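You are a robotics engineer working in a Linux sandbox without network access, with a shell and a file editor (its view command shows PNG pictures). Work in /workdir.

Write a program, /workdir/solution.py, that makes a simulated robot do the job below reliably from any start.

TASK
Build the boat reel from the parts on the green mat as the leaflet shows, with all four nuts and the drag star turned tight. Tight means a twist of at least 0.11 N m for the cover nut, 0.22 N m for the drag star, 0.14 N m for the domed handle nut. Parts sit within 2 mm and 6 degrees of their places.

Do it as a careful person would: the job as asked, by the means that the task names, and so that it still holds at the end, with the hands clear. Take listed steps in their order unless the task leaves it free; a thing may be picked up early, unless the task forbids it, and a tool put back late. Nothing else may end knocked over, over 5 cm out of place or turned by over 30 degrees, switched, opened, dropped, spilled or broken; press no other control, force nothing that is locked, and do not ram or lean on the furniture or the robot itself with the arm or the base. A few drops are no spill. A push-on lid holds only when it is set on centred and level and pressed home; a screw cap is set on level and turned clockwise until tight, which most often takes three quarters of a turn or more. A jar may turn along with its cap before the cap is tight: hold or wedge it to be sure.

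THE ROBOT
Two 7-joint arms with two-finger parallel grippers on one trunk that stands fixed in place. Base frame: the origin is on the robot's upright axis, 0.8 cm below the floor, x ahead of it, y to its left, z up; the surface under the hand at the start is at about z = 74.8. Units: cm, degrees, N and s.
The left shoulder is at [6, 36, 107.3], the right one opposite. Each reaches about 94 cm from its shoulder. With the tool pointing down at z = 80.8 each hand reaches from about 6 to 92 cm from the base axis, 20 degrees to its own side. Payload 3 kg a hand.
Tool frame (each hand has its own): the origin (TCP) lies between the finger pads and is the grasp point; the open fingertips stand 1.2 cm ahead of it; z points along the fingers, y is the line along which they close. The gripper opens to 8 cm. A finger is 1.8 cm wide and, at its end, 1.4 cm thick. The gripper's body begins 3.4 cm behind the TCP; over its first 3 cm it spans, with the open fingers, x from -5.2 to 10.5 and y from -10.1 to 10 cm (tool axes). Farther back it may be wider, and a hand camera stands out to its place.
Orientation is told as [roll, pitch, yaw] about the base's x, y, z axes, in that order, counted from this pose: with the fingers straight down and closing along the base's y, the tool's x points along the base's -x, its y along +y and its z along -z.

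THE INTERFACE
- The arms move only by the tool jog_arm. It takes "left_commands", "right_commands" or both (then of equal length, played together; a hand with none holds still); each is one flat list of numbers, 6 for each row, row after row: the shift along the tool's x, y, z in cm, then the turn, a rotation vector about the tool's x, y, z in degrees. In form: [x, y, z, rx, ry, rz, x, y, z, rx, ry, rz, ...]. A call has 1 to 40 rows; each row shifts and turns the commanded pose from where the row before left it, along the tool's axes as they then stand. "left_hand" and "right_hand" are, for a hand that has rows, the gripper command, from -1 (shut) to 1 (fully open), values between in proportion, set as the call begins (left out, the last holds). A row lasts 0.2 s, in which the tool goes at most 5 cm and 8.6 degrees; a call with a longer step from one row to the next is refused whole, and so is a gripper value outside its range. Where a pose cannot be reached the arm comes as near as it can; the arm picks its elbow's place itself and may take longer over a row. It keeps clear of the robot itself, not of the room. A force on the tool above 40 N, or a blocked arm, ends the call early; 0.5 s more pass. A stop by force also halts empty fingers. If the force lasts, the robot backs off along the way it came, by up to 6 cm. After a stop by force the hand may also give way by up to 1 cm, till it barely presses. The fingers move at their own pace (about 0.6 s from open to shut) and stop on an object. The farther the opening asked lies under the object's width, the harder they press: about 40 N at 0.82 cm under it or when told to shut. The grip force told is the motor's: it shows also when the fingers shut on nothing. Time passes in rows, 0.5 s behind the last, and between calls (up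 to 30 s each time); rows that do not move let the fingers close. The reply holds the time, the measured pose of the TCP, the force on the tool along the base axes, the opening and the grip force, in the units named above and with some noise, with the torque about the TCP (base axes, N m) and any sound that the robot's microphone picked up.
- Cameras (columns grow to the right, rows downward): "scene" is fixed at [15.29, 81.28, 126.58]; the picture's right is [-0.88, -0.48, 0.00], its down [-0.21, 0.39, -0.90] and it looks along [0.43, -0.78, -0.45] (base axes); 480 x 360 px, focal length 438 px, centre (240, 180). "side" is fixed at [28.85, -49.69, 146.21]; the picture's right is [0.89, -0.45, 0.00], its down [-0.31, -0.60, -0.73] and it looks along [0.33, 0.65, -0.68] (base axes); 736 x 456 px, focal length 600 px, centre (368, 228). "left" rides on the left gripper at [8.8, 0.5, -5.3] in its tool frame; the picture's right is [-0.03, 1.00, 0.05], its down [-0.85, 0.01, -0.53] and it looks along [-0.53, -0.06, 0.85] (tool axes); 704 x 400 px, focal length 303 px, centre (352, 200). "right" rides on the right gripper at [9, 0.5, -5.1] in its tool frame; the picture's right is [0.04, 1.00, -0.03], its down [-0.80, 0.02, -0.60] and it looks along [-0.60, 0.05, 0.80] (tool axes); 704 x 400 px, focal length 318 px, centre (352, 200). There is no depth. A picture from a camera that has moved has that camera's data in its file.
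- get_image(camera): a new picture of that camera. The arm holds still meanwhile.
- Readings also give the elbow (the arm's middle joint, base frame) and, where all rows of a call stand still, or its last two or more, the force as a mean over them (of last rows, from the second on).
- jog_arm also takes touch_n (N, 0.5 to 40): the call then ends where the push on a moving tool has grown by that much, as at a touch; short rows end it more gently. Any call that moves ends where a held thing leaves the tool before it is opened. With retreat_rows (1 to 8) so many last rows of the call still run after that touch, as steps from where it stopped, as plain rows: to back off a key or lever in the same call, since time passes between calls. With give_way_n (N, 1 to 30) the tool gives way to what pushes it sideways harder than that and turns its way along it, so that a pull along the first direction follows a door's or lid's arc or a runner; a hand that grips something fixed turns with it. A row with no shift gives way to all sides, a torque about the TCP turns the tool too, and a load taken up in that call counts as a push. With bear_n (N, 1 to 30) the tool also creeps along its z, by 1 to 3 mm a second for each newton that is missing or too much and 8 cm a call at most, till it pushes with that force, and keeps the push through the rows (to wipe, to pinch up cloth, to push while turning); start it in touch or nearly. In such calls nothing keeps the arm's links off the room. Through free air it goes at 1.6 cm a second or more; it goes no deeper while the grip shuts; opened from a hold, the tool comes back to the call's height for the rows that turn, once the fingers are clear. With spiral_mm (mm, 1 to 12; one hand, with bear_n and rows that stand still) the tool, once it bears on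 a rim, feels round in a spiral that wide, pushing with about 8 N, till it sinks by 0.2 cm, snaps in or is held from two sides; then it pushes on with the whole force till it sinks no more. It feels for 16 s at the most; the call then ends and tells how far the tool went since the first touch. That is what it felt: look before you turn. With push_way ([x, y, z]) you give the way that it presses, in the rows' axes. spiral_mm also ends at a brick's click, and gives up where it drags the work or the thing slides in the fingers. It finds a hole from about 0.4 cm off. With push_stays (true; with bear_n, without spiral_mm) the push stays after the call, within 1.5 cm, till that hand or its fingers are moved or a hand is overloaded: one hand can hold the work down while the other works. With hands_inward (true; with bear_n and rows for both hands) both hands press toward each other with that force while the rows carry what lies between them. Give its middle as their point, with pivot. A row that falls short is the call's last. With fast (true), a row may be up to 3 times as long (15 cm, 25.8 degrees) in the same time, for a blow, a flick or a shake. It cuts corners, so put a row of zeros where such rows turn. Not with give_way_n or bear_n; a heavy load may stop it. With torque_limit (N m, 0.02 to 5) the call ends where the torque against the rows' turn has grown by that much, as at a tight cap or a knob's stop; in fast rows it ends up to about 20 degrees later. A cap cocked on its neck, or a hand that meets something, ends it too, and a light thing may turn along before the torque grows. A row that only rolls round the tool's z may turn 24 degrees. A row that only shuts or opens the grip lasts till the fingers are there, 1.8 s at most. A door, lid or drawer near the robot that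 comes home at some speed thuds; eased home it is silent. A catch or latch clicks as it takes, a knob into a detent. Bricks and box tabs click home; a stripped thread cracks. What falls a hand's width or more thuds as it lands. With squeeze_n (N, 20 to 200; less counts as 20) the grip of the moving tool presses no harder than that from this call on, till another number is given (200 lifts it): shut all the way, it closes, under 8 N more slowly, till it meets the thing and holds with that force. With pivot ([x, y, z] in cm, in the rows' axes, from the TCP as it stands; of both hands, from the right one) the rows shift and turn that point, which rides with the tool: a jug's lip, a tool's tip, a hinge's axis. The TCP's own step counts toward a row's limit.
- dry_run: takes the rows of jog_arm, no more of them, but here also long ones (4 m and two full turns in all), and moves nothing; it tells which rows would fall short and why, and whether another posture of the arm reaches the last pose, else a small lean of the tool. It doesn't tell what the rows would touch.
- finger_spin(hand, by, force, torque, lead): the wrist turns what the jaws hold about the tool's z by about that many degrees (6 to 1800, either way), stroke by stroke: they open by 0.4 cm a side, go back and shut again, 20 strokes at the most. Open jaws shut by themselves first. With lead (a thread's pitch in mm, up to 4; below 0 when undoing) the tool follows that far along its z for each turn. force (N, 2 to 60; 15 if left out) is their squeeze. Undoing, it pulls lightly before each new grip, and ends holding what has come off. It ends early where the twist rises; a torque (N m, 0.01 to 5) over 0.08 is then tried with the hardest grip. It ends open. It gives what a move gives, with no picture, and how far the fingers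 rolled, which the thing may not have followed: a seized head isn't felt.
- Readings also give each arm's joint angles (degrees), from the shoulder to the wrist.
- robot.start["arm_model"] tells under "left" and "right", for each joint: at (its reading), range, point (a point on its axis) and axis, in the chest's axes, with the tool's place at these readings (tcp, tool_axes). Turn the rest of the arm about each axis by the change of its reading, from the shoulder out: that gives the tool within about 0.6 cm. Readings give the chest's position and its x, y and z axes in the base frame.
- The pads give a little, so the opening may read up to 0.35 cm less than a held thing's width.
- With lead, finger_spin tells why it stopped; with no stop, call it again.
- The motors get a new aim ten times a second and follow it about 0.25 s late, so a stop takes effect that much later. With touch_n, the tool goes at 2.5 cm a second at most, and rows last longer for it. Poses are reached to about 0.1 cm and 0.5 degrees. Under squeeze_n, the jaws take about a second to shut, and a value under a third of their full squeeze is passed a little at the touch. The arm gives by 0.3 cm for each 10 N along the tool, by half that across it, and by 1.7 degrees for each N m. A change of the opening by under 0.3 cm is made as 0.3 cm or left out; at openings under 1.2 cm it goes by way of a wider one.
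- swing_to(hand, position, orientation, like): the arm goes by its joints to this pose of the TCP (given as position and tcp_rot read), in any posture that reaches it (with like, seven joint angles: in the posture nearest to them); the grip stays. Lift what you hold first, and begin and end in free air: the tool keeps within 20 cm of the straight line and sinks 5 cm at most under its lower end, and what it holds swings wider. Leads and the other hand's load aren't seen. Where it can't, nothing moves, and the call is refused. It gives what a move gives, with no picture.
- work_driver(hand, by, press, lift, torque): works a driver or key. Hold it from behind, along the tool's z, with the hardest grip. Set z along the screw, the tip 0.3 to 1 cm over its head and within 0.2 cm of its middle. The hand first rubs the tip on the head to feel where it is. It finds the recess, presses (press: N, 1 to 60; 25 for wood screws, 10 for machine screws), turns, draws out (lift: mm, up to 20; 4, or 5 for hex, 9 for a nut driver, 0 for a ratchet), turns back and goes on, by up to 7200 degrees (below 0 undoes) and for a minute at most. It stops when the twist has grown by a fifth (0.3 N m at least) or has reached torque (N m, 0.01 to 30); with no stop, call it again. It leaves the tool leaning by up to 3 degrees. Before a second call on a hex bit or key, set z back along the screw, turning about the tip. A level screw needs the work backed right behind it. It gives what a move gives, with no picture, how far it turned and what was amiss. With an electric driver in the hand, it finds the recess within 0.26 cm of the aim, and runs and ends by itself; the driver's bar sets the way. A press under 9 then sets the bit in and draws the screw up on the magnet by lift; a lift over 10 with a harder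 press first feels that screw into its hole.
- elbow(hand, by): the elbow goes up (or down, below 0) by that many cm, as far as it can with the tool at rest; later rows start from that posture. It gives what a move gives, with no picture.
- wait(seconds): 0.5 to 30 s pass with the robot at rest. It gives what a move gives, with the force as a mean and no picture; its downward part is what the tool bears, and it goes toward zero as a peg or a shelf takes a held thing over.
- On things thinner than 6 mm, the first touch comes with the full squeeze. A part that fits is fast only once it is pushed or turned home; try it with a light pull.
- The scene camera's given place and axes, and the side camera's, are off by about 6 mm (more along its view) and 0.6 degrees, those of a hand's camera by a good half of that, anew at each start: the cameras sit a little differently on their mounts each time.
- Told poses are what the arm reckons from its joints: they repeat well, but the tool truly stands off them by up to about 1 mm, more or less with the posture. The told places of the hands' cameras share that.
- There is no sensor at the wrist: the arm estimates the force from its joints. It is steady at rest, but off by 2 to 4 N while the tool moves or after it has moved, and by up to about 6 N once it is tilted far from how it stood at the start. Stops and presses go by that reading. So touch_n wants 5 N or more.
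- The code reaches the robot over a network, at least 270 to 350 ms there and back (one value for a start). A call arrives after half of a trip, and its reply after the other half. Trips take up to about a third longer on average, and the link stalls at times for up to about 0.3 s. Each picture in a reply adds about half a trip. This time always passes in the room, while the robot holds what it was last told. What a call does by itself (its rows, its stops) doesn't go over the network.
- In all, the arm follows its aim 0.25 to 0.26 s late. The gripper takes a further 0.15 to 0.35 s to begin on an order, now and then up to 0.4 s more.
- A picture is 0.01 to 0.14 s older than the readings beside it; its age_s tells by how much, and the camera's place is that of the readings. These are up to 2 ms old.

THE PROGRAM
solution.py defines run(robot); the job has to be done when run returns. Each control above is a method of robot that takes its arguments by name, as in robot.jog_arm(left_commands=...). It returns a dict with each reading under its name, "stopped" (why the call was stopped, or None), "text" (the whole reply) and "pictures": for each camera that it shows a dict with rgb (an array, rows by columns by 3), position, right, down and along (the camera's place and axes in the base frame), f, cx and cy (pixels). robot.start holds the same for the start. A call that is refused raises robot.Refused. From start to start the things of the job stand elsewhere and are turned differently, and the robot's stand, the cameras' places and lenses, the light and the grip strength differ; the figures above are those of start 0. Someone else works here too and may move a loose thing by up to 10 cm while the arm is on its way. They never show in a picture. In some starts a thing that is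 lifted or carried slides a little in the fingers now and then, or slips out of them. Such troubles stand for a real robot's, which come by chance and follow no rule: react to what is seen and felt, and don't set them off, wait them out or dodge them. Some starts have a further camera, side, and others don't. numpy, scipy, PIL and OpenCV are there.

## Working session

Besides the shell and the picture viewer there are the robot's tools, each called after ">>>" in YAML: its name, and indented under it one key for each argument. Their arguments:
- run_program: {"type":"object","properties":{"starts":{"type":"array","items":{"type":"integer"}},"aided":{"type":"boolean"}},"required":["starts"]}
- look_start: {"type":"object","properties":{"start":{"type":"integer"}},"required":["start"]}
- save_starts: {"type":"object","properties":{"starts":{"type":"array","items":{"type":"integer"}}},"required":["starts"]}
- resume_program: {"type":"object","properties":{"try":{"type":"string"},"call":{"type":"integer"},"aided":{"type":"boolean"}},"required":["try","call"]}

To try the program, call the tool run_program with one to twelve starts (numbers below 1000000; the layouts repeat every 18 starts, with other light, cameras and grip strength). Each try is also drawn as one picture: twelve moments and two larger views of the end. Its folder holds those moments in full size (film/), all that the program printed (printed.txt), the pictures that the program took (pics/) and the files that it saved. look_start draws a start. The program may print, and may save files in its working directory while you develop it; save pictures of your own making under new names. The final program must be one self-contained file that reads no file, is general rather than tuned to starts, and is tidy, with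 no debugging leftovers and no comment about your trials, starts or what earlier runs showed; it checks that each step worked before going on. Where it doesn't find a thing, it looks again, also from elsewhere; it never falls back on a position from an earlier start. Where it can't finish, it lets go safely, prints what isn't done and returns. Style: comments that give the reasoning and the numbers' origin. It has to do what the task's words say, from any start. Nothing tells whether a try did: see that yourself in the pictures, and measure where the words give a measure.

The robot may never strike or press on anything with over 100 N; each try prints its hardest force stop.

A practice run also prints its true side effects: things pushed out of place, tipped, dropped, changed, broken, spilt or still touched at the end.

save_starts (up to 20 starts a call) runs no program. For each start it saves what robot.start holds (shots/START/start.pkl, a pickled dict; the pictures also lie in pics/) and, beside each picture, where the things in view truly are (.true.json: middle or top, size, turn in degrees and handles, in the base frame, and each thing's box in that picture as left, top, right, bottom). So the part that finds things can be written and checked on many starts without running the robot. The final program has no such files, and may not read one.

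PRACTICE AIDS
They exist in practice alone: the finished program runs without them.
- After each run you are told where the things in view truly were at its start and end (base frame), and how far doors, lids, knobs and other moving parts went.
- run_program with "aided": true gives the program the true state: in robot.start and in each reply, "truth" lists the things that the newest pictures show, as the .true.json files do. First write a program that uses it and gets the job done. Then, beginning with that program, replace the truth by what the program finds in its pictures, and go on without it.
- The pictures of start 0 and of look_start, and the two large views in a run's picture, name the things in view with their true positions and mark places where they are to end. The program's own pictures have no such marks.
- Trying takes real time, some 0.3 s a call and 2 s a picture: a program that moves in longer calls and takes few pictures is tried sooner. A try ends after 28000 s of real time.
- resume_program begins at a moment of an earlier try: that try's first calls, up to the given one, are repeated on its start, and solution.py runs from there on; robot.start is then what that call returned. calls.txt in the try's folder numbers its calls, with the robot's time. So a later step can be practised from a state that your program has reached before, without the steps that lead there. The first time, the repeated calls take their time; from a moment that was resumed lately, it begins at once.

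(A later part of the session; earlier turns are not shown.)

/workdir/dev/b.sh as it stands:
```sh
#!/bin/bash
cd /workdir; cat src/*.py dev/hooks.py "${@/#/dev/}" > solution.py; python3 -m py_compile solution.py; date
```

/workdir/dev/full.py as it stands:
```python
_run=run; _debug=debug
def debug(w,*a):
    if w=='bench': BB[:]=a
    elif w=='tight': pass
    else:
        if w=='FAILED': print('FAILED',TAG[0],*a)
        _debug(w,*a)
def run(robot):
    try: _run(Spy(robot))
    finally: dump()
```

```bash
cd /workdir; cat src/70_plan.py src/80_skills.py
```

```text
# ---------------------------------------------------------------- choosing the grip

ENTER, LEAVE = 1.3, 0.8  # how much wider than the part the fingers are as they come and as they go
ANY_YAW = np.arange(2.5, 360, 5)


class Grip:
    """A hold at a yaw and a tilt of the hand. With `rake` 1 or -1 the wide open hand comes down off
    to that side along its closing line, so that one finger draws the part in, with the front of its pad."""

    def __init__(self, hold, scale, yaw, tilt, rake=0):
        self.hold, self.tilt, self.width = hold, tilt, hold.width * scale
        self.rake = rake * (7.9 - ENTER - self.width) / 2
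        self.opening = self.width + ENTER + 2 * abs(self.rake)
        self.under = TIP * math.cos(math.radians(tilt)) + 0.9 * abs(math.sin(math.radians(tilt)))  # fingertips' lowest edge
        short = TIP * math.sin(math.radians(tilt)) * heading(yaw) * abs(rake)
        self.pose = Pose(np.array([*hold.at, hold.tips]) * scale + self.under * UP + short, tool_axes(yaw, tilt))
        self.rest = Pose()  # how the part stands over the mat when it is let go there

    def tool_at(self, body, level):
        """Where the open hand stands to take the body."""
        tool = body.pose * self.pose * Pose((0, self.rake, 0))
        return tool.moved(max(0, level + self.under - tool.p[2]) * UP)

    def closed_on(self, opening):
        """Whether fingers that stop at this opening have closed on the part."""
        return abs(opening - self.width + 0.05) < 0.35

    def overturned(self, height):
        """Makes this the grip for the same part lying on its head."""
        self.rest = Pose(height * UP, turn([180, 0, 0]))
        self.pose = self.rest * self.pose
        return self


class RightingGrip(Grip):
    """A grip at a point of a part that has fallen over. On its way the hand makes the turn `by`: far enough for
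    the part to settle on its foot, or from its head onto its side."""

    def __init__(self, body, width, point, floor, yaw, tilt, by, rake):
        super().__init__(Hold(width, 0), body.scale, 0, tilt, rake)
        self.pose = body.pose.inverse() * Pose([*point[:2], max(point[2] + 0.4, floor + 0.1 + self.under)], tool_axes(yaw, tilt))
        rest = Pose(R=by @ body.pose.R)
        tool = rest * self.pose
        points = np.vstack([body.at(rest).skin, tool(finger_points(self.width)), tool(HOUSING) - 0.7 * UP])
        self.rest = rest.moved(-points[:, 2].min() * UP)

    def closed_on(self, opening):
        return 0.6 < opening < self.width + 0.5  # the pads may turn it to where it is narrower


class Move:
    """How a part is carried: by which arm, from which of its like poses, in which grip, and at which
    yaw against the frame it is set down, on its seat or on a spot of the mat. stroke: how far the hand can
    turn clockwise from there."""

    def __init__(self, part, arm, body, grip, yaw=0, spot=None, stroke=0, cost=0):
        self.part, self.arm, self.body, self.grip = part, arm, body, grip
        self.yaw, self.spot, self.stroke, self.cost = yaw, spot, stroke, cost
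        self.gripped = False

    def tool_for(self, frame, z):
        """Where the hand has to stand for the held part's foot to be at that height over its place."""
        return self.part.pose_on(frame, self.yaw, z) * self.arm.load.pose.inverse()

    def height(self, frame):
        """The height of the held part's foot, in the frame's axes."""
        return frame.local((self.arm.pose * self.arm.load.pose).p)[2]


def way_up(tool):
    """The direction nearest to straight up in which the pads slide along a part, not into it."""
    return unit(UP - tool.R[:, 1] * tool.R[2, 1])


def pose_costs(bench, part, tool, openings):
    """For each arm, how unwelcome this pose of the hand at the part is; infinite if it won't do."""
    strain = np.array([max(arm.strain(tool), arm.strain(tool.moved(8 * UP))) for arm in bench.arms])
    housing, fingers = tool(HOUSING), tool(np.vstack([finger_points(opening) for opening in spaced(*openings, 2.5)]))
    gap = min(bench.gap(np.vstack([housing, fingers]), [part]), housing[:, 2].min() - bench.level - 0.5)
    if gap < part.margin or fingers[:, 2].min() < bench.level - 0.25:
        return strain + np.inf
    for i in np.flatnonzero((strain < np.inf) & (tool.tilt < 175 or tool.p[2] < bench.level + 7)):
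        room = bench.wrist_gap(bench.arms[i], tool)
        strain[i] += 2 * max(0, FAR - room) ** 2 if room > 0.5 + part.margin else np.inf
    # What is not bare mat may be a board or a neighbour's thing: better not to come down on it.
    low, tips = housing[housing[:, 2] < bench.level + 12], fingers[fingers[:, 2] < bench.level + 1.5]
    overhang = max(0, bench.ground.beside(low).max() - 1) if len(low) else 0
    covered = (bench.ground.free(tips) < 0.3).mean() if len(tips) else 0
    clash = bench.ground.clash(np.vstack([low, fingers])) if overhang else 0
    hidden = max(0, 0.8 - bench.gap(tool(SIGHT), [part]))
    return (strain + 2 * max(0, 1.5 - gap) ** 3 + 0.3 * overhang + 7 * math.sqrt(clash)
            + 4 * math.sqrt(covered) + 6 * hidden)


def can_come_down(bench, part, tool, opening):
    """Whether nothing known overhangs this pose of the hand."""
    points = tool(np.vstack([HOUSING, finger_points(opening)])) + 2.5 * way_up(tool)
    return all(bench.gap(points + rise * UP, [part]) > part.margin + rise / 10 for rise in (0, 2, 4, 6.5))


def stroke_options(bench, part, grip):
    """For each arm the (cost, yaw, stroke) of the longest free clockwise turn of a screwed part."""
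    tools = [[part.pose_on(bench.frame, yaw, z) * grip.pose for z in (part.seat[2], part.thread.start)] for yaw in ANY_YAW]
    costs = np.array([np.max([pose_costs(bench, part, tool, (grip.width, grip.width + LEAVE)) for tool in pair], axis=0)
                      for pair in tools])
    options = []
    for arm, own in zip(bench.arms, costs.T):
        clockwise = sorted(range(len(tools)), key=lambda i: -arm.side * arm.posture(tools[i][0])[2])
        runs = [list(run) for free, run in itertools.groupby(clockwise, lambda i: own[i] < np.inf) if free]
        run = max(runs, key=len, default=[0])
        run = run[max(0, len(run) - 53) // 2:][:53]  # 260 degrees are enough
        stroke = 5 * (len(run) - 1)
        cost = 600 / stroke + abs(grip.tilt) / 3 if stroke >= 40 + (part.kind.period or 0) else np.inf
        options.append((cost, ANY_YAW[run[0]], stroke))
    return options


def endings(bench, part, grip, spot):
    """For each arm the best (cost, yaw, stroke) for setting the part down in this grip."""
    if spot is None and part.thread:
        return stroke_options(bench, part, grip)
    if spot is None:
        yaws = SEAT_YAWS.get(part.kind, ANY_YAW)
        poses = [part.pose_on(bench.frame, yaw, part.release(grip.hold.tips)) for yaw in yaws]
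    else:  # the handle is laid pointing at the reel, so that the hand can later stand across it
        pointing = part.kind is HANDLE and not isinstance(grip, RightingGrip)
        yaws = azimuth(bench.frame.local(spot)) + (np.array([0, 180]) if pointing else ANY_YAW[::4])
        poses = [Pose(spot, bench.frame.pose.R @ about_z(yaw)) * grip.rest for yaw in yaws]
    costs = np.array([pose_costs(bench, part, pose * grip.pose, (grip.width, grip.width + LEAVE)) for pose in poses])
    return [(own.min(), yaws[own.argmin()], 0) for own in costs.T]


def righting_grips(bench, part):
    """Yields (cost, grip) for the ways to raise a part that has fallen over, then for those that only move it to
    where that can be done."""
    kind, body, hold, offers = part.kind, part.body, part.kind.holds[-1], []
    axis, lean, foot = body.pose.R[:, 2], body.pose.tilt, body.skin[:, 2].min()
    way, on_head = azimuth(axis), lean > (105 if kind is SPOOL else 120)
    floor = bench.level if foot < bench.level + 0.35 else foot + 0.2
    height = 0.3 if kind is SPOOL and on_head else (hold.tips + kind.height) / 2 - 0.1  # then only its shaft's short end is free
    tilts = (0, 12, -12, -20, 24, 38, 46)
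    if kind is HANDLE and on_head:  # taken by its hub and let go leaning, it falls on its side
        for tilt, end, side in itertools.product(tilts, (-1, 1), (150, 210)):
            by = turn([side, 0, 0]) @ body.pose.R.T
            offers.append((abs(tilt) / 12, 1.6, body.point(0.3 * UP), azimuth(end * body.pose.R[:, 0]), tilt, by, 0))
    else:
        # Held 1.1 cm or more above its foot, a raised part meets the mat before the fingertips do; from a drop it would topple.
        point = body.point([*hold.at, height if on_head else max(height, 1.1)])
        ways = range(0, 360, 20) if lean > 170 else [way, way + 180] if kind.falls == [90] else [way]
        for tilt, end in itertools.permutations((-23, -14, -4, 8, 20, 30, 39, 47), 2):  # beyond these the hand meets the table
            short = abs(lean - 90 * on_head - abs(end - tilt))
            if short < (22 if on_head else 32):  # a part that leans by less than 40 degrees falls back on its foot
                for yaw in np.add(ways, 180 * (end > tilt)):
                    offers.append((short / 2 - 8, hold.width, point, yaw, tilt, tool_axes(yaw, end) @ tool_axes(yaw, tilt).T, 0))
        point, rakes = (body.middle, (0, 1, -1)) if kind.small else (body.point([*hold.at, height]), [0])
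        for askew in range(0, 360, 15):
            width = np.ptp(body.skin @ heading(way + askew + 90)) / body.scale if kind.small else hold.width
            corners = abs(math.sin(math.radians(2 * askew))) * (lean < 170)
            for tilt, off, rake in itertools.product(tilts, (0, 0.45, -0.45, 0.9, -0.9), rakes):
                cost = 18 + abs(tilt) / 12 + 9 * off ** 2 + 8 * abs(rake) + 5 * corners
                offers.append((cost, width, point + off * heading(way + askew), way + askew, tilt, np.eye(3), rake))
    for cost, width, point, *how in sorted(offers, key=lambda offer: offer[0]):
        for out in (0, 0.3, 0.6, 0.9) if kind is SPOOL else [0]:  # along its shaft, till the fingers clear its flange
            grip = RightingGrip(body, width, point + axis * (-out if on_head else out), floor, *how)
            if body.gap((body.pose * grip.pose)(finger_points(grip.width + 0.5))) > 0.1:
                yield cost + 3 * out, grip
                break


def grips(bench, part, aside):
    """(cost, grip, yaws of the part's like poses) for the ways to take it, the plainest first."""
    kind, scale, fallen, found = part.kind, part.body.scale, part.body.shape is part.kind.fallen, []
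    if fallen and not kind.flat:
        return ((cost, grip, [0]) for cost, grip in righting_grips(bench, part))
    for hold in kind.holds[-1:] if fallen else kind.holds if aside else kind.holds[:1]:
        if hold.closing or kind.period in (180, 360):
            likes, closing = range(0, 360, kind.period), hold.closing or range(0, 360, 10)
        else:  # a round part has a like pose for each way that the hand may come
            likes, closing = range(0, 360, kind.period or 10), [0]
        rakes = (0, 1, -1) if aside and kind.radius < 2 and not hold.sink else [0]
        for tilt, yaw, rake in itertools.product((0, 6, -6, 12, -12, 18, -18, 24, 30, 38, 46), closing, rakes):
            # A tilt leaves less of the pads on the part; one below 0 also lowers the camera toward its level.
            cost = max(tilt / 12, -tilt / 6) ** 1.5 + 5 * abs(rake) + 2 * (hold is not kind.holds[0])
            grip = Grip(hold, scale, yaw, tilt, rake)
            if aside or tilt == 0 or kind is not BEARING:  # the bearing needs a straight push
                found.append((cost, grip.overturned(kind.height * scale) if fallen else grip, likes))
    return sorted(found, key=lambda f: f[0])


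def plan(bench, part, spot=None):
    """The best Move that takes the part to its seat, or to a spot on the mat; None if there is none."""
    best, move = np.inf, None
    for grip_cost, grip, likes in grips(bench, part, spot is not None):
        if grip_cost >= best:
            break
        ends = None
        for like in likes:
            body = part.body.at(part.body.pose * Pose(R=about_z(like)))
            tool = grip.tool_at(body, bench.level)
            costs = grip_cost + pose_costs(bench, part, tool, (grip.width, grip.opening))
            costs += 3 * sum(abs(tool.R[:, 1] @ old.R[:, 1]) ** 4 + max(0, tool.R[:, 0] @ old.R[:, 0]) for old in part.blocked)
            if costs.min() >= best or body.gap(tool(HOUSING)) < 0.3 or not can_come_down(bench, part, tool, grip.opening):
                continue
            ends = ends or endings(bench, part, grip, spot)
            for arm, cost, (end_cost, end_yaw, stroke) in zip(bench.arms, costs, ends):
                cost += end_cost + 0.5 * (arm is not bench.active)
                if cost < best:
                    best, move = cost, Move(part, arm, body, grip, end_yaw, spot, stroke, cost)
    return move


def cost_ahead(bench, part, body):
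    """What it will cost to fit the part from that pose, once the parts before it are on the reel."""
    future, index = copy.copy(bench), bench.parts.index(part)
    future.parts = [copy.copy(each) for each in bench.parts]
    for earlier in future.parts[:index]:
        earlier.body = earlier.seated(bench.frame, SEAT_YAWS.get(earlier.kind, ANY_YAW)[0])
    future.parts[index].body = body
    move = plan(future, future.parts[index])
    return move.cost if move else np.inf


def free_spots(bench, part):
    """Places on the bare mat with room for the part and the fingers, which both hands reach; the best first."""
    spots = []
    for spot in bench.ground.points[::8, ::8].reshape(-1, 3)[bench.ground.room[::8, ::8].ravel() > part.kind.radius + 1]:
        room = min(bench.ground.free(spot), *(norm((body.skin - spot)[:, :2]).min() for body in bench.bodies([part])))
        reach = max(norm((spot - arm.shoulder)[:2]) for arm in bench.arms)
        if room > part.kind.radius + 1:
            near_frame = max(0, 15 - norm(spot - bench.frame.pose.p))
            spots.append((0.3 * max(0, reach - 72) + 0.3 * near_frame - min(room - part.kind.radius, 5), len(spots), spot))
    best = []
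    for *_, spot in sorted(spots):
        if len(best) < 4 and all(norm(spot - other) > 3.5 for other in best):
            best.append(spot)
    return best


def in_the_way(bench, part):
    """A loose part that lies on this one or leans over it."""
    lifted = np.vstack([part.body.skin + rise * UP for rise in (0.5, 0.7, 0.9, 1.1, 1.5, 2.0)])
    return next((other for other in bench.parts if other is not part and other.body and not other.done
                 and other.body.gap(lifted) < -0.06 and other.body.middle[2] > part.body.middle[2] + 0.3), None)


# ---------------------------------------------------------------- taking and placing

TOUCH = 6  # N; the force reading is off by up to 4 N while the arm moves
# Where to try a part that does not go in at once: so far along the tool's x, which is the camera's
# line of sight and least well known. The bores have 0.03 cm of play. None stands for a spiral.
TRIES = [0, 0.06, -0.06, None, 0.15, -0.15, 0.25, -0.25, 0, None]


def sighted(kind, body, views, others):
    """The loose part, fitted to the pictures taken on the way down to it. It has to show in the latest."""
    if len(views) > 1 and len(body.edges(views[-1], others)) < 0.5 * len(body.edges(views[-1])):
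        views.pop()  # something stands between it and the camera
        return body
    if len(views) == 1:
        shifts = grid(1.0, 0.07)
    else:  # the earlier pictures leave open mainly how far along their line of sight it is
        shifts = np.outer(np.arange(-1, 1.01, 0.05) / (len(views) - 1) ** 2, unit(body.middle - views[0].pose.p))
    spins = np.arange(-15, 15, 3) if kind.period and len(views) == 1 else [0]
    body = scan([body.at(body.pose * Pose(R=about_z(spin))) for spin in spins], views, shifts, others)[1]
    body = fitted(kind, body, views, others, rise=0.2 * (len(views) > 1), lean=5 * (1 < body.pose.tilt < 179))
    score = likeness(kind, body, views[-1:], others)
    debug('sighted', kind, score, body)  #DBG
    if score < (0.35 if len(views) == 1 else 0.15):  # from close by, teeth and knurls blur a rim
        raise Lost('it is not where it was seen before')
    return body


def take(bench, move):
    """Comes down on the part in stages, looking before each, grips it and lifts it off."""
    part, arm, grip, body = move.part, move.arm, move.grip, move.body
    debug('move', part, move)  #DBG
    bench.use(arm)
    bench.move, part.last_seen = move, body.pose.p
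    kind, others, views = part.kind, bench.bodies([part]), []
    away = way_up(body.pose * grip.pose)
    bench.travel(arm, grip.tool_at(body, bench.level).moved(2.5 * away + 6.5 * UP))
    arm.grip(grip.opening)
    for height, step in ((2.5, 1.0), (0, 0.3)):
        views.append(arm.look())
        body = sighted(kind, body, views, others)
        goal = grip.tool_at(body, bench.level).moved(height * away)
        arm.steer(goal, step, touch_n=TOUCH, rest=2)
        if norm(arm.pose.p - goal.p) > 0.35:
            part.blocked.append(goal)
            raise Failed('the hand met something on the way down to it')
    if grip.hold.sink and not arm.shift(-grip.hold.sink * away, 0.1, touch_n=TOUCH, rest=1):
        arm.shift(-0.1 * away)  # the tips have to bear on what it lies on, or they pass over it
    views.append(arm.look())
    body = sighted(kind, body, views, others)
    arm.grip(0)
    move.gripped = True
    if not grip.closed_on(arm.opening):
        raise Lost('the fingers did not close on it')
    # The pads have centred the part between them and set it square to them.
    view = arm.look()
    in_hand, middle = view.tool.inverse() * body.pose, grip.pose.p - 0.5 * away @ body.pose.R
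    axis = in_hand.R[:, 2]
    square = swing(axis, unit(axis * ((0, 1, 0) if abs(axis[1]) > 0.7 else (1, 0, 1)))) @ in_hand.R
    body = body.at(view.tool * Pose(in_hand(middle) * (1, 0, 1) - square @ middle, square))
    body = scan([body], [view], np.outer(np.arange(-0.5, 0.51, 0.05), unit(view.tool.R[:, 0] * (1, 1, 0))), others)[1]
    body = refine(body, [view], others, spin=kind.spin)
    arm.load, part.body = body.at(view.tool.inverse() * body.pose), None
    debug('gripped', kind, arm, view, body, grip)  #DBG
    arm.shift(2.5 * away, 0.7)
    arm.check_load()


def look_at_load(bench, move):
    """Takes a picture, and corrects the held part's pose if it has slid in the pads. One picture
    tells little about depth, so the slide is taken to be vertical."""
    arm, kind, others = move.arm, move.part.kind, bench.bodies()
    arm.check_load()
    view = arm.look()
    held = arm.load.at(view.tool * arm.load.pose)
    first = held  #DBG
    # Toothed parts may also turn: the star about the finger that lies between two of its arms.
    pivot = (-1.85 * held.scale * (kind is STAR), 0, 0)
    spun = [arm.load.pose * about(pivot, [0, 0, angle]) for angle in (range(-10, 11) if kind in (STAR, RATCHET) else [0])]
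    slid = scan([held.at(view.tool * pose) for pose in spun], [view], np.outer(np.arange(-0.8, 0.5, 0.02), UP), others)[1]
    if match(slid, [view], others) > max(0.3, match(held, [view], others) + 0.13):
        held = slid
    debug('held', kind, arm, view, first, held, others)  #DBG
    arm.load = held.at(view.tool.inverse() * held.pose)
    return view


def let_go(move):
    move.arm.grip(move.grip.width + LEAVE)
    move.arm.load = None
    move.arm.shift(2.5 * UP, 0.7, rest=1)


def put_down(bench, move):
    """Sets the held part down on a free place of the mat."""
    part, arm, options = move.part, move.arm, []
    for spot in free_spots(bench, part) + [move.spot] * (move.spot is not None):
        cost, yaw, _ = endings(bench, part, move.grip, spot)[bench.arms.index(arm)]
        options.append((cost + 0.05 * norm(spot - arm.pose.p) + 20 * sum(norm(spot - old.p) < 4 for old in part.blocked), yaw, spot))
    cost, yaw, spot = min(options, key=lambda option: option[0], default=(np.inf, 0, None))
    if cost == np.inf:
        raise Failed('there is no free place for it')
    pose = Pose(spot, bench.frame.pose.R @ about_z(yaw)) * move.grip.rest
    bench.travel(arm, (pose * move.grip.pose).moved(6 * UP))
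    look_at_load(bench, move)
    fallen = arm.load.shape is part.kind.fallen
    goal = pose * (move.grip.pose if fallen else arm.load.pose.inverse())
    for height, step in ((1.0, 1.0), (-0.3, 0.15)):
        arm.steer(goal.moved(height * UP), step, touch_n=TOUCH)
        if arm.pose.p[2] > goal.p[2] + 1.5:
            arm.shift(4 * UP, 1.0)
            part.blocked.append(goal)
            raise Failed('the hand met something on the way down to the mat')
    arm.check_load()
    if fallen:  # give it room to settle, and look for it afterwards
        arm.grip(move.grip.opening + 1)
        arm.load, part.last_seen = None, spot
        bench.fallen.add(part.kind)
        arm.shift(4 * UP, 0.7)
    else:
        part.body, part.blocked = arm.load.at(pose), []
        let_go(move)


def pass_over(bench, move):
    """Turns the held flat part over: the hands meet level in mid air, fingers crossed at right angles, and the
    other one takes it from the far side. Returns that hand's Move."""
    part, giver, taker = move.part, move.arm, bench.other(move.arm)
    kind, scale, middle = part.kind, move.body.scale, np.array([50, 0, bench.level + 31])
    level = {arm: Pose(middle, tool_axes(90 * arm.side, 90) @ about_z(45)) for arm in bench.arms}
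    ready = {arm: Pose(middle + (-4, 36 * arm.side, 2), tool_axes(0)) for arm in bench.arms}
    held, hold = level[giver] * giver.load.pose, kind.holds[0]
    choices = [(held * Pose(R=about_z(like)), Grip(hold, scale, yaw, 0))
               for like in range(0, 360, kind.period or 10) for yaw in hold.closing or [0]]
    held, grip = min(choices, key=lambda choice: norm(rotvec_of((choice[0] * choice[1].pose).R @ level[taker].R.T)))
    level[taker] = held * grip.pose * Pose((0, 0, hold.sink))
    for arm in (giver, taker):
        bench.travel(arm, ready[arm])
    taker.grip(grip.opening)
    try:
        met = all(arm.go(level[arm] * Pose((0, 0, -8)), rest=1) for arm in (giver, taker)) and giver.go(level[giver], 2.0, rest=1)
        giver.check_load()
        if not (met and any(taker.go(level[taker], 0.5, touch_n=10, rest=1) for _ in range(2))):
            raise Failed('the hands did not come together')
        taker.grip(0)
        if abs(taker.opening - grip.width) > 0.45:
            taker.grip(grip.opening)
            raise Failed('the other hand did not close on it')
        giver.grip(move.grip.opening)
        giver.load, taker.load = None, Body(kind.shape, level[taker].inverse() * held, scale)
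        bench.move = Move(part, taker, taker.load.at(held), grip)
        bench.move.gripped = True
    finally:
        for arm in (giver, taker):
            arm.shift(-8 * arm.pose.R[:, 2], 2.0)
            arm.go(ready[arm], rest=1)
        bench.park(bench.other(bench.move.arm))
        bench.use(bench.move.arm)
    return bench.move


def line_up(bench, move):
    """Brings the held part over its place. Returns the frame as measured from there, in the same
    pictures as the part, so that the errors of the arm and the camera cancel."""
    part, arm = move.part, move.arm
    bench.travel(arm, move.tool_for(bench.frame, max(part.entry + 5, 13.5)))
    views = [look_at_load(bench, move)]
    arm.steer(move.tool_for(bench.frame, part.entry + 1.3), 1.0, touch_n=8, rest=2)
    views.append(look_at_load(bench, move))
    if move.height(bench.frame) > part.entry + 1.7:
        raise Failed('something is in the way above its place')
    hiding = [arm.load.at(view.tool * arm.load.pose) for view in views]
    frame = refine(bench.frame, views, hiding, rise=0.1, spin=1, riders=[p.body for p in bench.parts if p.done])
    debug('frame', frame, bench.frame)  #DBG
    return frame


def feel_down(move, frame, offset, z):
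    """Lowers the held part, that far off its measured place, to height z or till it touches."""
    arm = move.arm
    aside = offset * unit(arm.pose.R[:, 0] * (1, 1, 0))
    # The joints' friction holds the hand off its aim by the way it last went, so that way is down.
    above = min(move.height(frame) + 0.3, move.part.entry + 0.5)
    poses = [arm.corrected(move.tool_for(frame, above + rise).moved(aside)) for rise in (0.4, 0.2, 0)]
    arm.follow(arm.between(arm.aim, poses[0]) + poses, rest=1)
    arm.steer(move.tool_for(frame, z).moved(aside), 0.13, touch_n=TOUCH, rest=1)


def insert(bench, move):
    """Feels the held part down to where it is let go, or to where its thread starts. Returns the
    frame as measured from there."""
    part, arm = move.part, move.arm
    width, tight = arm.opening, part.kind is BEARING  # it has to be pushed into its cup, and cocks unless it is wiggled
    for _ in range(2):
        frame = line_up(bench, move)
        goal = part.release((arm.load.pose.inverse().p[2] - move.grip.under) / frame.scale)
        in_the_air = not part.thread and goal > part.seat[2] + 0.1
        for offset in [0, None] if tight else TRIES:
            if offset is None:
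                arm.spiral(*((20, 0.2) if tight else (10, 0.4)))
            else:
                feel_down(move, frame, offset, goal if in_the_air else goal - 0.45)
            arm.check_load(width)
            debug('felt', part, arm, frame, offset, goal)  #DBG
            # A thread starts so little below the screw's tip that, after a spiral, only a turn will tell.
            if move.height(frame) < goal + SEATED * (2 if part.thread and offset is None else 1) and (offset is None or not tight):
                return frame
    raise Failed('it does not go into its place')


def press_home(move):
    """Presses on the part with the shut fingertips, harder than a tight seat takes (25 N)."""
    arm, above = move.arm, move.arm.aim
    arm.grip(0)
    arm.shift(-1.5 * UP, 0.5, touch_n=8, rest=1)
    arm.shift(-2.2 * UP, 0.1, touch_n=28)
    debug('pressed', (arm.pose.p - above.p))  #DBG
    arm.go(above, 0.7)
    arm.grip(move.grip.width + LEAVE)


def check_place(bench, move, frame):
    """Looks whether the part that was let go sits on its seat; in doubt, also from other sides."""
    part, arm = move.part, move.arm
    views = [arm.look()]
    arm.shift(7 * UP, rest=2)
    views.append(arm.look())
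    score, rise, body = over_place(bench, part, frame, views)
    if part.kind is PINION:  # steel on steel hardly shows, but it was felt down to its seat
        return
    if score < 0.3 or rise > SEATED:
        score, rise, body = at_its_place(bench, part, round_the_reel(bench))
    if score < 0.25:
        raise Lost('it is not in its place')
    if rise > SEATED:
        part.body = body
        raise Failed('it stands above its seat')


def feel_for(bench, part):
    """Closes the fingers at the part's seat, and counts it as done if they meet it there."""
    part.body = part.seated(bench.frame, 0)
    move, part.body = plan(bench, part), None
    if move:
        bench.use(move.arm)
        body = move.body.at(Pose(bench.frame.point(part.seat), move.body.pose.R))
        arm, tool = move.arm, move.grip.tool_at(body, bench.level)
        bench.travel(arm, tool.moved(9 * UP))
        arm.grip(move.grip.opening)
        if arm.steer(tool, 0.5, touch_n=TOUCH):
            arm.grip(0)
            if move.grip.closed_on(arm.opening):
                part.body, part.done = body, True
        let_go(move)


def place(bench, move):
    """Sets the held part in its place."""
    frame = insert(bench, move)
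    move.part.body = move.part.seated(bench.frame, move.yaw)
    let_go(move)
    if move.part.kind is BEARING:
        press_home(move)
    check_place(bench, move, frame)
```

```bash
cd /workdir; cat src/85_screwing.py src/90_run.py
```

```text
# ---------------------------------------------------------------- screwing

class Screwing:
    """Turns a part down its thread in strokes of the wrist. Angles count clockwise from where a stroke begins."""

    def __init__(self, move, frame):
        self.move, self.part, self.arm = move, move.part, move.arm
        self.grasp = self.arm.load.pose.inverse()
        # A millimetre below the touch, the arm bears on the thread's start with about 3 N.
        self.foot = Pose((self.arm.pose * self.arm.load.pose).p - 0.1 * UP, frame.pose.R @ about_z(move.yaw))
        self.length = (self.part.thread.start - self.part.seat[2]) / self.part.thread.pitch * 360
        self.angle = self.turned = 0.0

    def arc(self, end, lead=0.0, step=22):
        """Tool poses from the present angle to another, sinking by lead for each turn."""
        # A row may turn 24 degrees if it only rolls the tool, else 8.6.
        rolls = norm(self.grasp.p[:2]) + norm(self.grasp.R[:2, 2]) < 1e-6
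        poses = [self.foot * Pose((self.angle - angle) / 360 * lead * UP, about_z(-angle)) * self.grasp
                 for angle in spaced(self.angle, end, step if rolls else min(step, 8))]
        return [self.arm.aim, *self.arm.between(self.arm.aim, poses[0]), *poses[1:]]  # the fingers move in the first row

    def stroke(self, end, step=22, **options):
        """Grips the part and turns it till the stroke ends or is stopped."""
        lead, before = self.part.thread.pitch * (self.turned < self.length), self.arm.pose.R
        self.arm.follow(self.arc(end, lead, step), opening=0, **options)
        self.note_turn(before, lead)

    def note_turn(self, before, lead=0.0):
        by = wrap(-azimuth((self.arm.pose.R @ before.T)[:, 0]) - 130) + 130
        self.angle, self.turned = self.angle + by, self.turned + by
        self.foot.p[2] -= lead * by / 360
        debug('  stroke', round(by), round(self.turned), 'w %.2f' % self.arm.opening)  #DBG

    def takes(self):
        """Turns the part one stroke and tries it with a light pull; if it comes away, turns back with it."""
        width = self.arm.opening
        self.stroke(self.move.stroke)
        self.arm.check_load(width)
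        low = self.arm.pose.p[2]
        if not self.arm.shift(0.6 * UP, 0.1, touch_n=TOUCH) and self.arm.pose.p[2] < low + 0.2:
            return True
        self.foot.p[2] += 0.6
        self.arm.follow(self.arc(0))
        return False

    def go_back(self):
        """Lets go and turns back as far as the part's shape allows."""
        grip, kind = self.move.grip, self.part.kind
        if self.arm.opening < 0.8:
            raise Lost('it is no longer between the fingers')
        # While it held the part, the hand was drawn onto the thread's axis along its closing line.
        across = self.arm.pose.R[:, 1]
        self.foot.p += 0.7 * across * (((self.arm.pose * self.grasp.inverse()).p - self.foot.p) @ across)
        self.arm.load, self.grasp = None, grip.pose
        back = (self.angle + 5) % kind.period - 5 if kind.period else 0.0
        self.arm.follow(self.arc(back), opening=2 * (kind.radius + norm(grip.hold.at)) + 0.7)
        self.angle = back

    def stalls(self, twist):
        """Whether three slow tries to turn on are all stopped by that twist; a single stop may be noise."""
        if self.angle > self.move.stroke - 30:
            self.go_back()
        end = self.angle + 30
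        for _ in range(3):
            self.stroke(end, 1.5, torque_limit=twist)
            if self.arm.opening < self.move.grip.width - 0.8:  # the star stood fast, and a pad went off its arm
                break
            if self.angle > end - 3:
                return False
        return True

    def resists(self, twist):
        """Whether a round nut takes that twist. A weak grip slips at little more, which finger_spin tells
        from noise better than a stop of the rows does; but it needs an upright hand with room to roll both ways."""
        if self.move.grip.tilt or self.move.stroke < 180:
            return self.stalls(twist)
        self.go_back()
        self.stroke(90)
        before = self.arm.pose.R
        stalled = self.arm.spin(40, twist)
        self.note_turn(before)
        return stalled

    def tighten(self):
        """Runs the part down till it stalls. A stop by torque swings the wrist back, which loosens
        the part a little, so a plain turn comes last."""
        end, twist = self.move.stroke, self.part.thread.torque
        while self.turned < self.length + 2000:
            self.go_back()
            if self.part.kind is STAR:  # its twist grows by 0.02 N m a degree
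                self.stroke(end, torque_limit=1.2 * twist)
                if self.angle < end - 3 and self.stalls(1.1 * twist):
                    self.stroke(self.angle + (9 if self.arm.opening > self.move.grip.width - 0.8 else 2), 1.5)
                    return
            else:  # on a round nut the pads slip at 0.2 to 0.4 N m, by the grip's strength: tight, and harmless
                self.stroke(end)
                if self.turned > self.length + 360 and self.resists(1.05 * twist):
                    self.go_back()
                    self.stroke(min(end, 110))
                    return
        raise Hopeless('it turns on without getting tight')


def screw_on(bench, move):
    """Starts the held part on its thread and turns it tight."""
    part = move.part
    for _ in range(4):
        frame = insert(bench, move)
        screwing = Screwing(move, frame)
        if screwing.takes():
            break
    else:
        raise Failed('its thread does not take')
    part.body = part.seated(bench.frame, move.yaw)
    screwing.tighten()
    part.body = part.seated(bench.frame, move.yaw - screwing.angle)
    let_go(move)
    try:
        check_place(bench, move, frame)
    except Failed as error:
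        raise Hopeless('it is fast on its thread short of its seat') from error


# ---------------------------------------------------------------- the job

AWKWARD = 16  # a plain move costs up to about 12


def set_aside(bench, part, worth=lambda move, spot: True):
    """Moves the part to a free place on the mat; False if that cannot be done or is not worth it."""
    for spot in free_spots(bench, part):
        move = plan(bench, part, spot)
        if move and worth(move, spot):
            take(bench, move)
            if part.kind.flat and move.body.pose.tilt > 90 and move.grip.tilt == 0:
                move = pass_over(bench, move)
            put_down(bench, move)
            return True
    return False


def clear_round(bench, part):
    """Sets aside the loose part that crowds this one most; False if there is none."""
    def room(other):
        return norm((other.body.middle - part.body.middle)[:2]) - part.kind.radius - other.kind.radius - other.kind.height

    near = [other for other in bench.parts if other is not part and other.body and not other.done and room(other) < 2.5]
    return any(set_aside(bench, other) for other in sorted(near, key=room))


def set_up(bench, part):
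    """Finds the part if its place is not known, and stands it on its foot if it has fallen over."""
    if part.kind is PINION and part.searches and part.body is None:  # in its place it would not show
        feel_for(bench, part)
    for _ in range(7):  # it may have to be freed and moved first, goes from its head by way of its side, and may topple again
        if part.body is None:
            search_for(bench, part)
        off_its_place = norm((bench.frame.local(part.body.pose.p) - part.seat)[:2]) > 0.5
        if part.kind in bench.fallen and part.kind.falls and off_its_place and part.body is not part.inspected:
            inspect(bench, part, place_under(bench, part.body))
        if part.body is None:
            continue
        bench.look_beside(part.body)
        if part.body.shape is part.kind.shape:
            return
        if not (set_aside(bench, part) or clear_round(bench, part)):
            break
    part.out_of_reach()
    raise Failed('it cannot be set on its foot')


def make_room(bench, part):
    """Sets the part up, takes off what lies on it, and moves it if it stands where it will be hard to take."""
    set_up(bench, part)
    if part.done:
        return
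    upper = in_the_way(bench, part)
    if upper:
        set_aside(bench, upper)
    cost = cost_ahead(bench, part, part.body)

    def easier(move, spot):
        moved = Body(part.kind.shape, Pose(spot, bench.frame.pose.R @ about_z(move.yaw)), part.body.scale)
        return max(move.cost, cost_ahead(bench, part, moved)) + 4 < cost

    if cost > AWKWARD and not set_aside(bench, part, easier) and cost == np.inf:
        clear_round(bench, part)
        for _ in range(3):
            if set_aside(bench, part):
                break
            part.come_nearer()


def mount(bench, part):
    debug('checkpoint', bench, bench.parts.index(part))  #DBG
    make_room(bench, part)
    if part.done:  # it had slipped from the fingers right into its place
        return
    move = plan(bench, part)
    if move is None:
        part.out_of_reach()
        raise Failed('no hand can get at it')
    take(bench, move)
    (screw_on if part.thread else place)(bench, move)
    part.done = True


def note_loss(bench):
    """Forgets where the part of the move under way is."""
    part = bench.move.part
    if bench.move.gripped:
        bench.fallen.add(part.kind)
    else:
        bench.misses.append(part.body.middle)
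    part.last_seen, part.body = (part.body or bench.move.arm).pose.p, None


def tidy_up(bench):
    """After a step that failed: puts down what is held, and lifts the hand clear."""
    move = bench.move
    if move and move.arm.load:
        put_down(bench, move)
    elif move and move.arm is bench.active:
        move.arm.grip(max(move.arm.opening, move.grip.width + LEAVE))
        move.arm.shift(4 * UP, 1.0)
    bench.move = None


def persist(bench, step, *arguments, tries=6):
    """Tries a step several times."""
    for left in reversed(range(tries)):
        try:
            tidy_up(bench)
            step(bench, *arguments)
            bench.move = None
            return
        except (Failed, bench.robot.Refused, ValueError) as error:  # the last comes from a fit with nothing in view
            debug('FAILED', error if isinstance(error, Failed) else traceback.format_exc())  #DBG
            if isinstance(error, Lost):
                note_loss(bench)
            if isinstance(error, Hopeless) or not left:
                raise Failed(error) from error


def withdraw(bench):
    """Leaves the hands empty and clear of the work."""
    arm = bench.active
    with contextlib.suppress(Failed):
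        persist(bench, tidy_up, tries=2)
    if arm.load:  # no better place was found: lower it where it is
        arm.shift((bench.level - arm.pose.p[2]) * UP, 0.4, touch_n=TOUCH)
        let_go(bench.move)
    with contextlib.suppress(Failed):
        persist(bench, Bench.park, arm, tries=2)


def run(robot):
    bench = Bench(robot)
    debug('bench', bench)  #DBG
    try:
        persist(bench, Bench.locate_frame, tries=2)
        persist(bench, take_stock, tries=2)
        for part in bench.parts:  # while the frame is bare, the hand gets nearest to it
            if part.body:
                with contextlib.suppress(Failed):  # it is tried again when the part's turn comes
                    persist(bench, make_room, part, tries=3)
        for part in bench.parts:
            persist(bench, mount, part)
        print('The reel is built.')
    except Failed as error:
        print(f'Stopped: {error}. Not done:', ', '.join(part.kind.name for part in bench.parts if not part.done))
    if bench.active:
        withdraw(bench)
```

```bash
cd /workdir; dev/b.sh full.py; cat dev/c.sh dev/d.sh dev/r.sh dev/res.py dev/ck.py dev/ed.py dev/show.py; cat dev/lib.py
```

```text
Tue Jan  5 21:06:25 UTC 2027
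#!/bin/bash
# c.sh run start from to [width]: compact story
./d.sh "$1" "$2" "$3" "$4" 400 | grep -E "^(MOVE|FAILED|DROPPED| found| lies| SLID|CHECK)|thud" | sed 's/^ \[\([0-9]*\)\].*thud.*/ [\1] thud/;s/\(CHECKPOINT [0-9]* [0-9]*\).*/\1/;s/ rake 0.0//;s/ stroke 0//;s/CHECKPOINT/CK/' | cut -c1-${5:-150}
#!/bin/bash
# d.sh run start from to [width]
sed -n "/$3/,/$4/{p;/$4/q}" /workdir/runs/$(printf %03d $1)_start$2/dbg.txt | sed 's/  */ /g;s/stopped in row/row/;s/(\(right\|left\) hand)//;s/T \[[^]]*\]//;s/; the commanded pose is now the measured one//;s/, /,/g' | cut -c1-${5:-170}
#!/bin/bash
cd /workdir/dev; echo "RES=(($1,$2),$3); COUNT=${4:-1}" > res1.py; ./b.sh res.py res1.py
def run(robot):
    robot=Spy(robot); B=resume(robot,*RES)[0]; i=[p.done for p in B.parts].index(False)
    for p in B.parts:
        if not hasattr(p,'searches'): p.searches=0; p.inspected=None
    for p in B.parts: p.margin=0.12
    try:
        for part in B.parts[i:i+COUNT]: persist(B,mount,part); print('done',part.kind.name,NCALL[0])
    except Failed as e: print('GAVE UP',e)
    finally: dump()
_resume=resume
def resume(*a):
    x=_resume(*a); B=x[0]; g=B.ground
    if not hasattr(g,'off_side'): cs=cv2.boxPoints(cv2.minAreaRect(np.argwhere(g.off_mat<=0)[:,::-1].astype(np.int32))); g.off_side=g.outside(np.vstack([cs,cs-80*B.frame.pose.R[:2,0]]))
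    if not hasattr(g,"heights"): g.heights=g.green*0; g.measured=[]
    return x
from show import *
exec(open('/workdir/dev/hooks.py').read())
def say(*a): print(*a)
_d1=debug
def debug(w,*a):
    if w=='found': print('found',a[0].name,'%.2f'%a[1],a[2].middle,'t%d'%a[2].pose.tilt)
    if w=='candidates': _d1(w,*a)
def ck(r,call):
    B=resume(FakeRobot(r[1]%18),r,call)[0]
    for p in B.parts: p.margin=0.12; p.searches=0
    if not hasattr(B,'fallen'): B.fallen=set(); B.misses=[]; B.ground.changed=B.ground.green*0
    g=B.ground
    if not hasattr(g,"off_side"): cs=cv2.boxPoints(cv2.minAreaRect(np.argwhere(g.off_mat<=0)[:,::-1].astype(np.int32))); g.off_side=g.outside(np.vstack([cs,cs-80*B.frame.pose.R[:2,0]]))
    if not hasattr(g,"heights"): g.heights=g.green*0; g.measured=[]
    return B
import lib; lib.debug=debug
def path(f): return f if '/' in f else '/workdir/src/'+f+('' if f.endswith('.py') else '.py')
def sub(f,a,b,n=1):
    p=path(f); s=open(p).read(); assert s.count(a)>=1,(f,a); assert n==0 or s.count(a)==n,(f,a,s.count(a)); open(p,'w').write(s.replace(a,b))

def cut(f,a,b,new):
    p=path(f); s=open(p).read(); i=s.index(a); j=s.index(b,i) if b else len(s); open(p,'w').write(s[:i]+new+s[j:])
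from lib import *
import sys
K={k.name:k for k in ALLK}
def crop(v,p,r,size=330):
    c=v.project(p); w=int(2*r*v.f/norm(v.pose.p-p)); im=zoom(v.rgb,int(c[0]-w/2),int(c[1]-w/2),w,w,size/w,.8,False); cv2.putText(im,str(v.id),(2,14),0,.5,(255,0,0),1); return im
def fits(v): return [Body(K[n].shape,Pose(p,R),s) for w,n,p,R,s in v.log.get('fit',[]) if w!='found']
def frame_of(S,v): f=S['arms'][v.log['arm']]['frame']; return Body(FRAME,Pose(*f[:2]),f[2])
if __name__=='__main__':
    V,S=runviews(eval(sys.argv[1])); ids=eval(sys.argv[2])
    if len(sys.argv)>3: a=eval(sys.argv[3]); sv('a',[crop(V[i],frame_of(S,V[i]).point(a[:3]),a[3]) for i in ids],4)
    else: sv('a',[draw(V[i],fits(V[i])[-1:],330) if fits(V[i]) else crop(V[i],V[i].tool.p,4) for i in ids],4)
import glob,sys
for f in sorted(glob.glob('/workdir/src/*.py')): exec(compile(open(f).read(),f,'exec'))
from vw import sv,zoom,load
def mkviews(L,cams=None):
    cams={} if cams is None else cams
    out=[]
    for p in L:
        if p['arm'] not in cams: cams[p['arm']]=Camera(Pose(p['p'],p['R']).inverse()*told_pose(p))
        out.append(View(p,cams[p['arm']],p['w']))
    return out,cams
def draw(view,bodies,size=500,pad=12,g=0.8,others=()):
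    rows=[(b,b.edges(view,[o for o in bodies if o is not b]+list(others))) for b in bodies]
    uv=np.vstack([view.trace(b,r)[0] for b,r in rows])
    if not len(uv): return np.zeros((size,size,3),'u1')
    lo,hi=uv.min(0)-pad,uv.max(0)+pad; w=int(max(hi-lo)); c=((lo+hi-w)/2).astype(int); s=size/w
    im=zoom(view.rgb,c[0],c[1],w,w,s,g,False)
    for q in (uv-c+.5)*s-.5: cv2.circle(im,tuple(np.rint(q*4).astype(int)),5,(255,0,60),-1,cv2.LINE_AA,2)
    return im
def adjust_shape(scene, spread, reaches=(3,2.5,2,1.5,1.5,1.5)):
    spread = np.asarray(spread, float); x=np.zeros(len(spread))
    def allrows(v,b): return np.vstack([e for s in b.shape for e in s.edges(b.local(v.pose.p))])
    for reach in reaches:
        found=[]
        for v,b,others in scene(x):
            rows=allrows(v,b); P=b.point(rows[:,:3]); m=v.shows(P)
            for o in (b,*others): m&=~o.hides(P,v.pose.p)
            uv,n=v.trace(b,rows[m]); found.append((m,n,*v.nearest_edges(uv,n,rows[m,6],reach),rows))
        def across(y):
            o=[]
            for (v,b,_),f in zip(scene(y),found):
                r=allrows(v,b); r=r if len(r)==len(f[0]) else f[4]
                o.append((v.project(b.point(r[f[0],:3]))*f[1]).sum(1))
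            return np.concatenate(o)
        here=across(x); J=np.array([(across(x+1e-5*e)-here)/1e-5 for e in np.eye(len(x))]).T
        off=np.concatenate([f[2] for f in found]); st=np.concatenate([f[3] for f in found]); step=np.zeros(len(x))
        for width in np.geomspace(reach,max(.4,reach/5),6):
            w=st/(1+((off-J@step)/width)**2)**2/.25; N=J.T@(J*w[:,None])+np.diag(spread**-2.)
            step=np.linalg.solve(N,J.T@(w*off)-x/spread**2)
        x=x+step
    return x,np.linalg.inv(N)
def measure(name,fn,D,p,yaw,s,views,sp=.1,freez=1e-4):
    K=list(D)
    def body(x): return Body(fn({k:D[k]+v for k,v in zip(K,x[4:])}),Pose(np.array(p)+x[:3],about_z(yaw+x[3])),s)
    b=body(np.zeros(4+len(K))); views=[v for v in views if len(b.edges(v))>15]
    x,C=adjust_shape(lambda x:(lambda b:[(v,b,()) for v in views])(body(x)),[1,1,freez,3]+[2 if k.startswith('a_') else sp for k in K])
    b=body(x); print(name,len(views),b.pose.p,round(b.pose.yaw,2),'match %.2f'%match(b,views),{k:round(float(D[k]+v),3) for k,v in zip(K,x[4:])})
    views.sort(key=lambda v:-len(b.edges(v))/norm(v.pose.p-b.pose.p)**2)
    return b,views
def runviews(r):
    L=load(r); S=load(r,'state.pkl'); V,c=mkviews(L)
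    for k in c: e=S['arms'][k]['error']; c[k].correction=Pose(e[:3],turn(e[3:])); vars(c[k]).update(S['arms'][k].get('more',{}))
    for i,(v,p) in enumerate(zip(V,L)): v.tag=p['tag']; v.log=p; v.id=i
    return V,S
TNAME={'bearing':'bearing','spool':'spool','bridge':'gear bridge','ratchet wheel':'ratchet','pinion':'pinion gear','drive gear':'brass drive gear','drag disc':'carbon','pressure plate':'pressure','gear cover':'gear cover','cover nut':'cover nut','spacer sleeve':'sleeve','drag star':'drag star','handle':'twin grip','handle nut':'domed'}
ALLK=[BEARING,SPOOL,BRIDGE,RATCHET,PINION,GEAR,DISC,PLATE,COVER,NUT,SLEEVE,STAR,HANDLE,CAP]
SURVEYS=[(16,s) for s in range(18,27)]+[(9,9),(9,13),(9,2),(9,6)]
class FakeRobot:
    Refused=Exception
    def __init__(s,n):
        import tr; s.start=tr.start(n)
def bench_of(r):
    V,S=runviews(r); B=Bench(FakeRobot(r[1] if r[1]<36 else r[1]%18))
    for a in B.arms:
        W=[v for v in V if v.log['arm']==a.name]; a.camera=W[0].camera; f=S['arms'][a.name]['frame']; B.frame=a.frame=Body(FRAME,Pose(*f[:2]),f[2]); a.cal=W[1:6]
    return B,V,S
def true_bodies(T,s,dz=.06):
    return [(k,Body(k.shape,Pose([*t['centre'][:2],t['foot_top_z'][0]+dz],about_z(t['yaw']+(90 if k in (BRIDGE,COVER) else 0))),s),t) for k in ALLK for t in T if TNAME[k.name] in t['name']]
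import pickle
def logof(r): return pickle.load(open(f"/workdir/runs/{r[0]:03d}_start{r[1]}/log.pkl","rb"))
def pick(r,ids):
    L=pickle.load(open(f'/workdir/runs/{r[0]:03d}_start{r[1]}/log.pkl','rb')); S=load(r,'state.pkl'); L2=[]
    for i in ids: p=dict(L[i]); p['rgb']=cv2.imread(f'/workdir/runs/{r[0]:03d}_start{r[1]}/views/{i}.png'); L2.append(p)
    V,c=mkviews(L2)
    for k in c: e=S['arms'][k]['error']; c[k].correction=Pose(e[:3],turn(e[3:])); vars(c[k]).update(S['arms'][k].get('more',{}))
    for i,v,p in zip(ids,V,L2): v.tag=p['tag']; v.log=p; v.id=i
    return V,S
```

>>> run_program:
  starts: [167,185]

```text
start 167: the program ran to its end; ended at 644 s after 251 calls; force stops 0; side effects: none; picture: runs/049_start167/film.png
truly, at the start (base frame, cm): red sealed bearing middle [38.5, 11.7, 75.3], turned 36.0 degrees; boat reel spool middle [70.2, -6.1, 78.5], turned -88.0 degrees; gear bridge middle [37.1, 31.5, 78.4], turned -46.0 degrees; pinion gear middle [44.3, -19.3, 75.5], turned -47.0 degrees; dark ratchet wheel middle [71.9, -14.8, 76.9], turned -109.0 degrees; brass drive gear middle [37.9, -9.0, 75.3], turned 18.0 degrees; carbon drag disc middle [64.2, -15.0, 76.8], turned 101.0 degrees; pressure plate middle [48.3, -15.0, 75.2], turned 110.0 degrees; gear cover middle [55.2, 27.7, 76.6], turned -52.0 degrees; white spacer sleeve middle [46.7, 30.0, 75.6], turned -92.0 degrees; twin grip handle middle [51.0, 1.3, 76.2], turned -50.0 degrees; cover nut middle [35.8, 3.9, 75.4], turned 105.0 degrees; cover nut middle [76.0, -21.0, 75.4], turned 50.0 degrees; cover nut middle [65.8, 16.1, 75.4], turned 92.0 degrees; drag star middle [39.9, 2.7, 75.3], turned -161.0 degrees; domed handle nut middle [46.2, -6.0, 75.5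], turned -40.0 degrees
truly, at the end (base frame, cm): 
FAILED handle nut it slipped out of the fingers
FAILED bridge it does not go into its place
FAILED bridge there is no free place for it
FAILED bridge there is no free place for it
FAILED bridge there is no free place for it
FAILED bridge there is no free place for it
FAILED bridge there is no free place for it
Stopped: there is no free place for it. Not done: bridge, ratchet wheel, pinion, drive gear, drag disc, pressure plate, gear cover, cover nut, cover nut, cover nut, spacer sleeve, drag star, handle, handle nut
FAILED bridge there is no free place for it
FAILED bridge there is no free place for it

start 185: the program ran to its end; ended at 1967 s after 682 calls; force stops 0; side effects: none; picture: runs/049_start185/film.png
truly, at the start (base frame, cm): red sealed bearing middle [38.5, 11.7, 75.3], turned 36.0 degrees; boat reel spool middle [70.2, -6.1, 78.5], turned -88.0 degrees; gear bridge middle [37.1, 31.5, 78.4], turned -46.0 degrees; pinion gear middle [44.3, -19.3, 75.5], turned -47.0 degrees; dark ratchet wheel middle [71.9, -14.8, 76.9], turned -109.0 degrees; brass drive gear middle [37.9, -9.0, 75.3], turned 18.0 degrees; carbon drag disc middle [64.2, -15.0, 76.8], turned 101.0 degrees; pressure plate middle [48.3, -15.0, 75.2], turned 110.0 degrees; gear cover middle [55.2, 27.7, 76.6], turned -52.0 degrees; white spacer sleeve middle [46.7, 30.0, 75.6], turned -92.0 degrees; twin grip handle middle [51.0, 1.3, 76.2], turned -50.0 degrees; cover nut middle [35.8, 3.9, 75.4], turned 105.0 degrees; cover nut middle [76.0, -21.0, 75.4], turned 50.0 degrees; cover nut middle [65.8, 16.1, 75.4], turned 92.0 degrees; drag star middle [39.9, 2.7, 75.3], turned -161.0 degrees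; domed handle nut middle [46.2, -6.0, 75.5], turned -40.0 degrees
truly, at the end (base frame, cm): red sealed bearing middle [57.5, 10.7, 77.6], turned -13.0 degrees; boat reel spool middle [57.5, 10.7, 80.8], turned 28.0 degrees; gear bridge middle [57.5, 10.7, 85.7], turned -86.0 degrees; pinion gear middle [57.5, 10.7, 83.4], turned -110.0 degrees; dark ratchet wheel middle [55.0, 10.5, 82.8], turned -72.0 degrees; brass drive gear middle [55.0, 10.5, 83.5], turned 114.0 degrees; carbon drag disc middle [54.9, 10.5, 84.1], turned -152.0 degrees; pressure plate middle [54.9, 10.6, 84.6], turned 16.0 degrees; gear cover middle [57.5, 10.7, 84.5], turned -86.0 degrees; white spacer sleeve middle [55.0, 10.6, 85.8], turned 159.0 degrees; twin grip handle middle [55.0, 10.5, 89.3], turned -87.0 degrees; cover nut middle [55.5, 14.3, 85.7], turned -129.0 degrees; cover nut middle [61.6, 10.9, 85.7], turned -50.0 degrees; drag star middle [54.7, 10.6, 87.2], turned 170.0 degrees; domed handle nut middle [54.9, 10.5, 89.2], turned -2.0 degrees; black sealed bearing middle [41.0, -59.0, 75.2], turned -114.0 degrees
FAILED gear cover it is not where it was seen before
The reel is built.
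```

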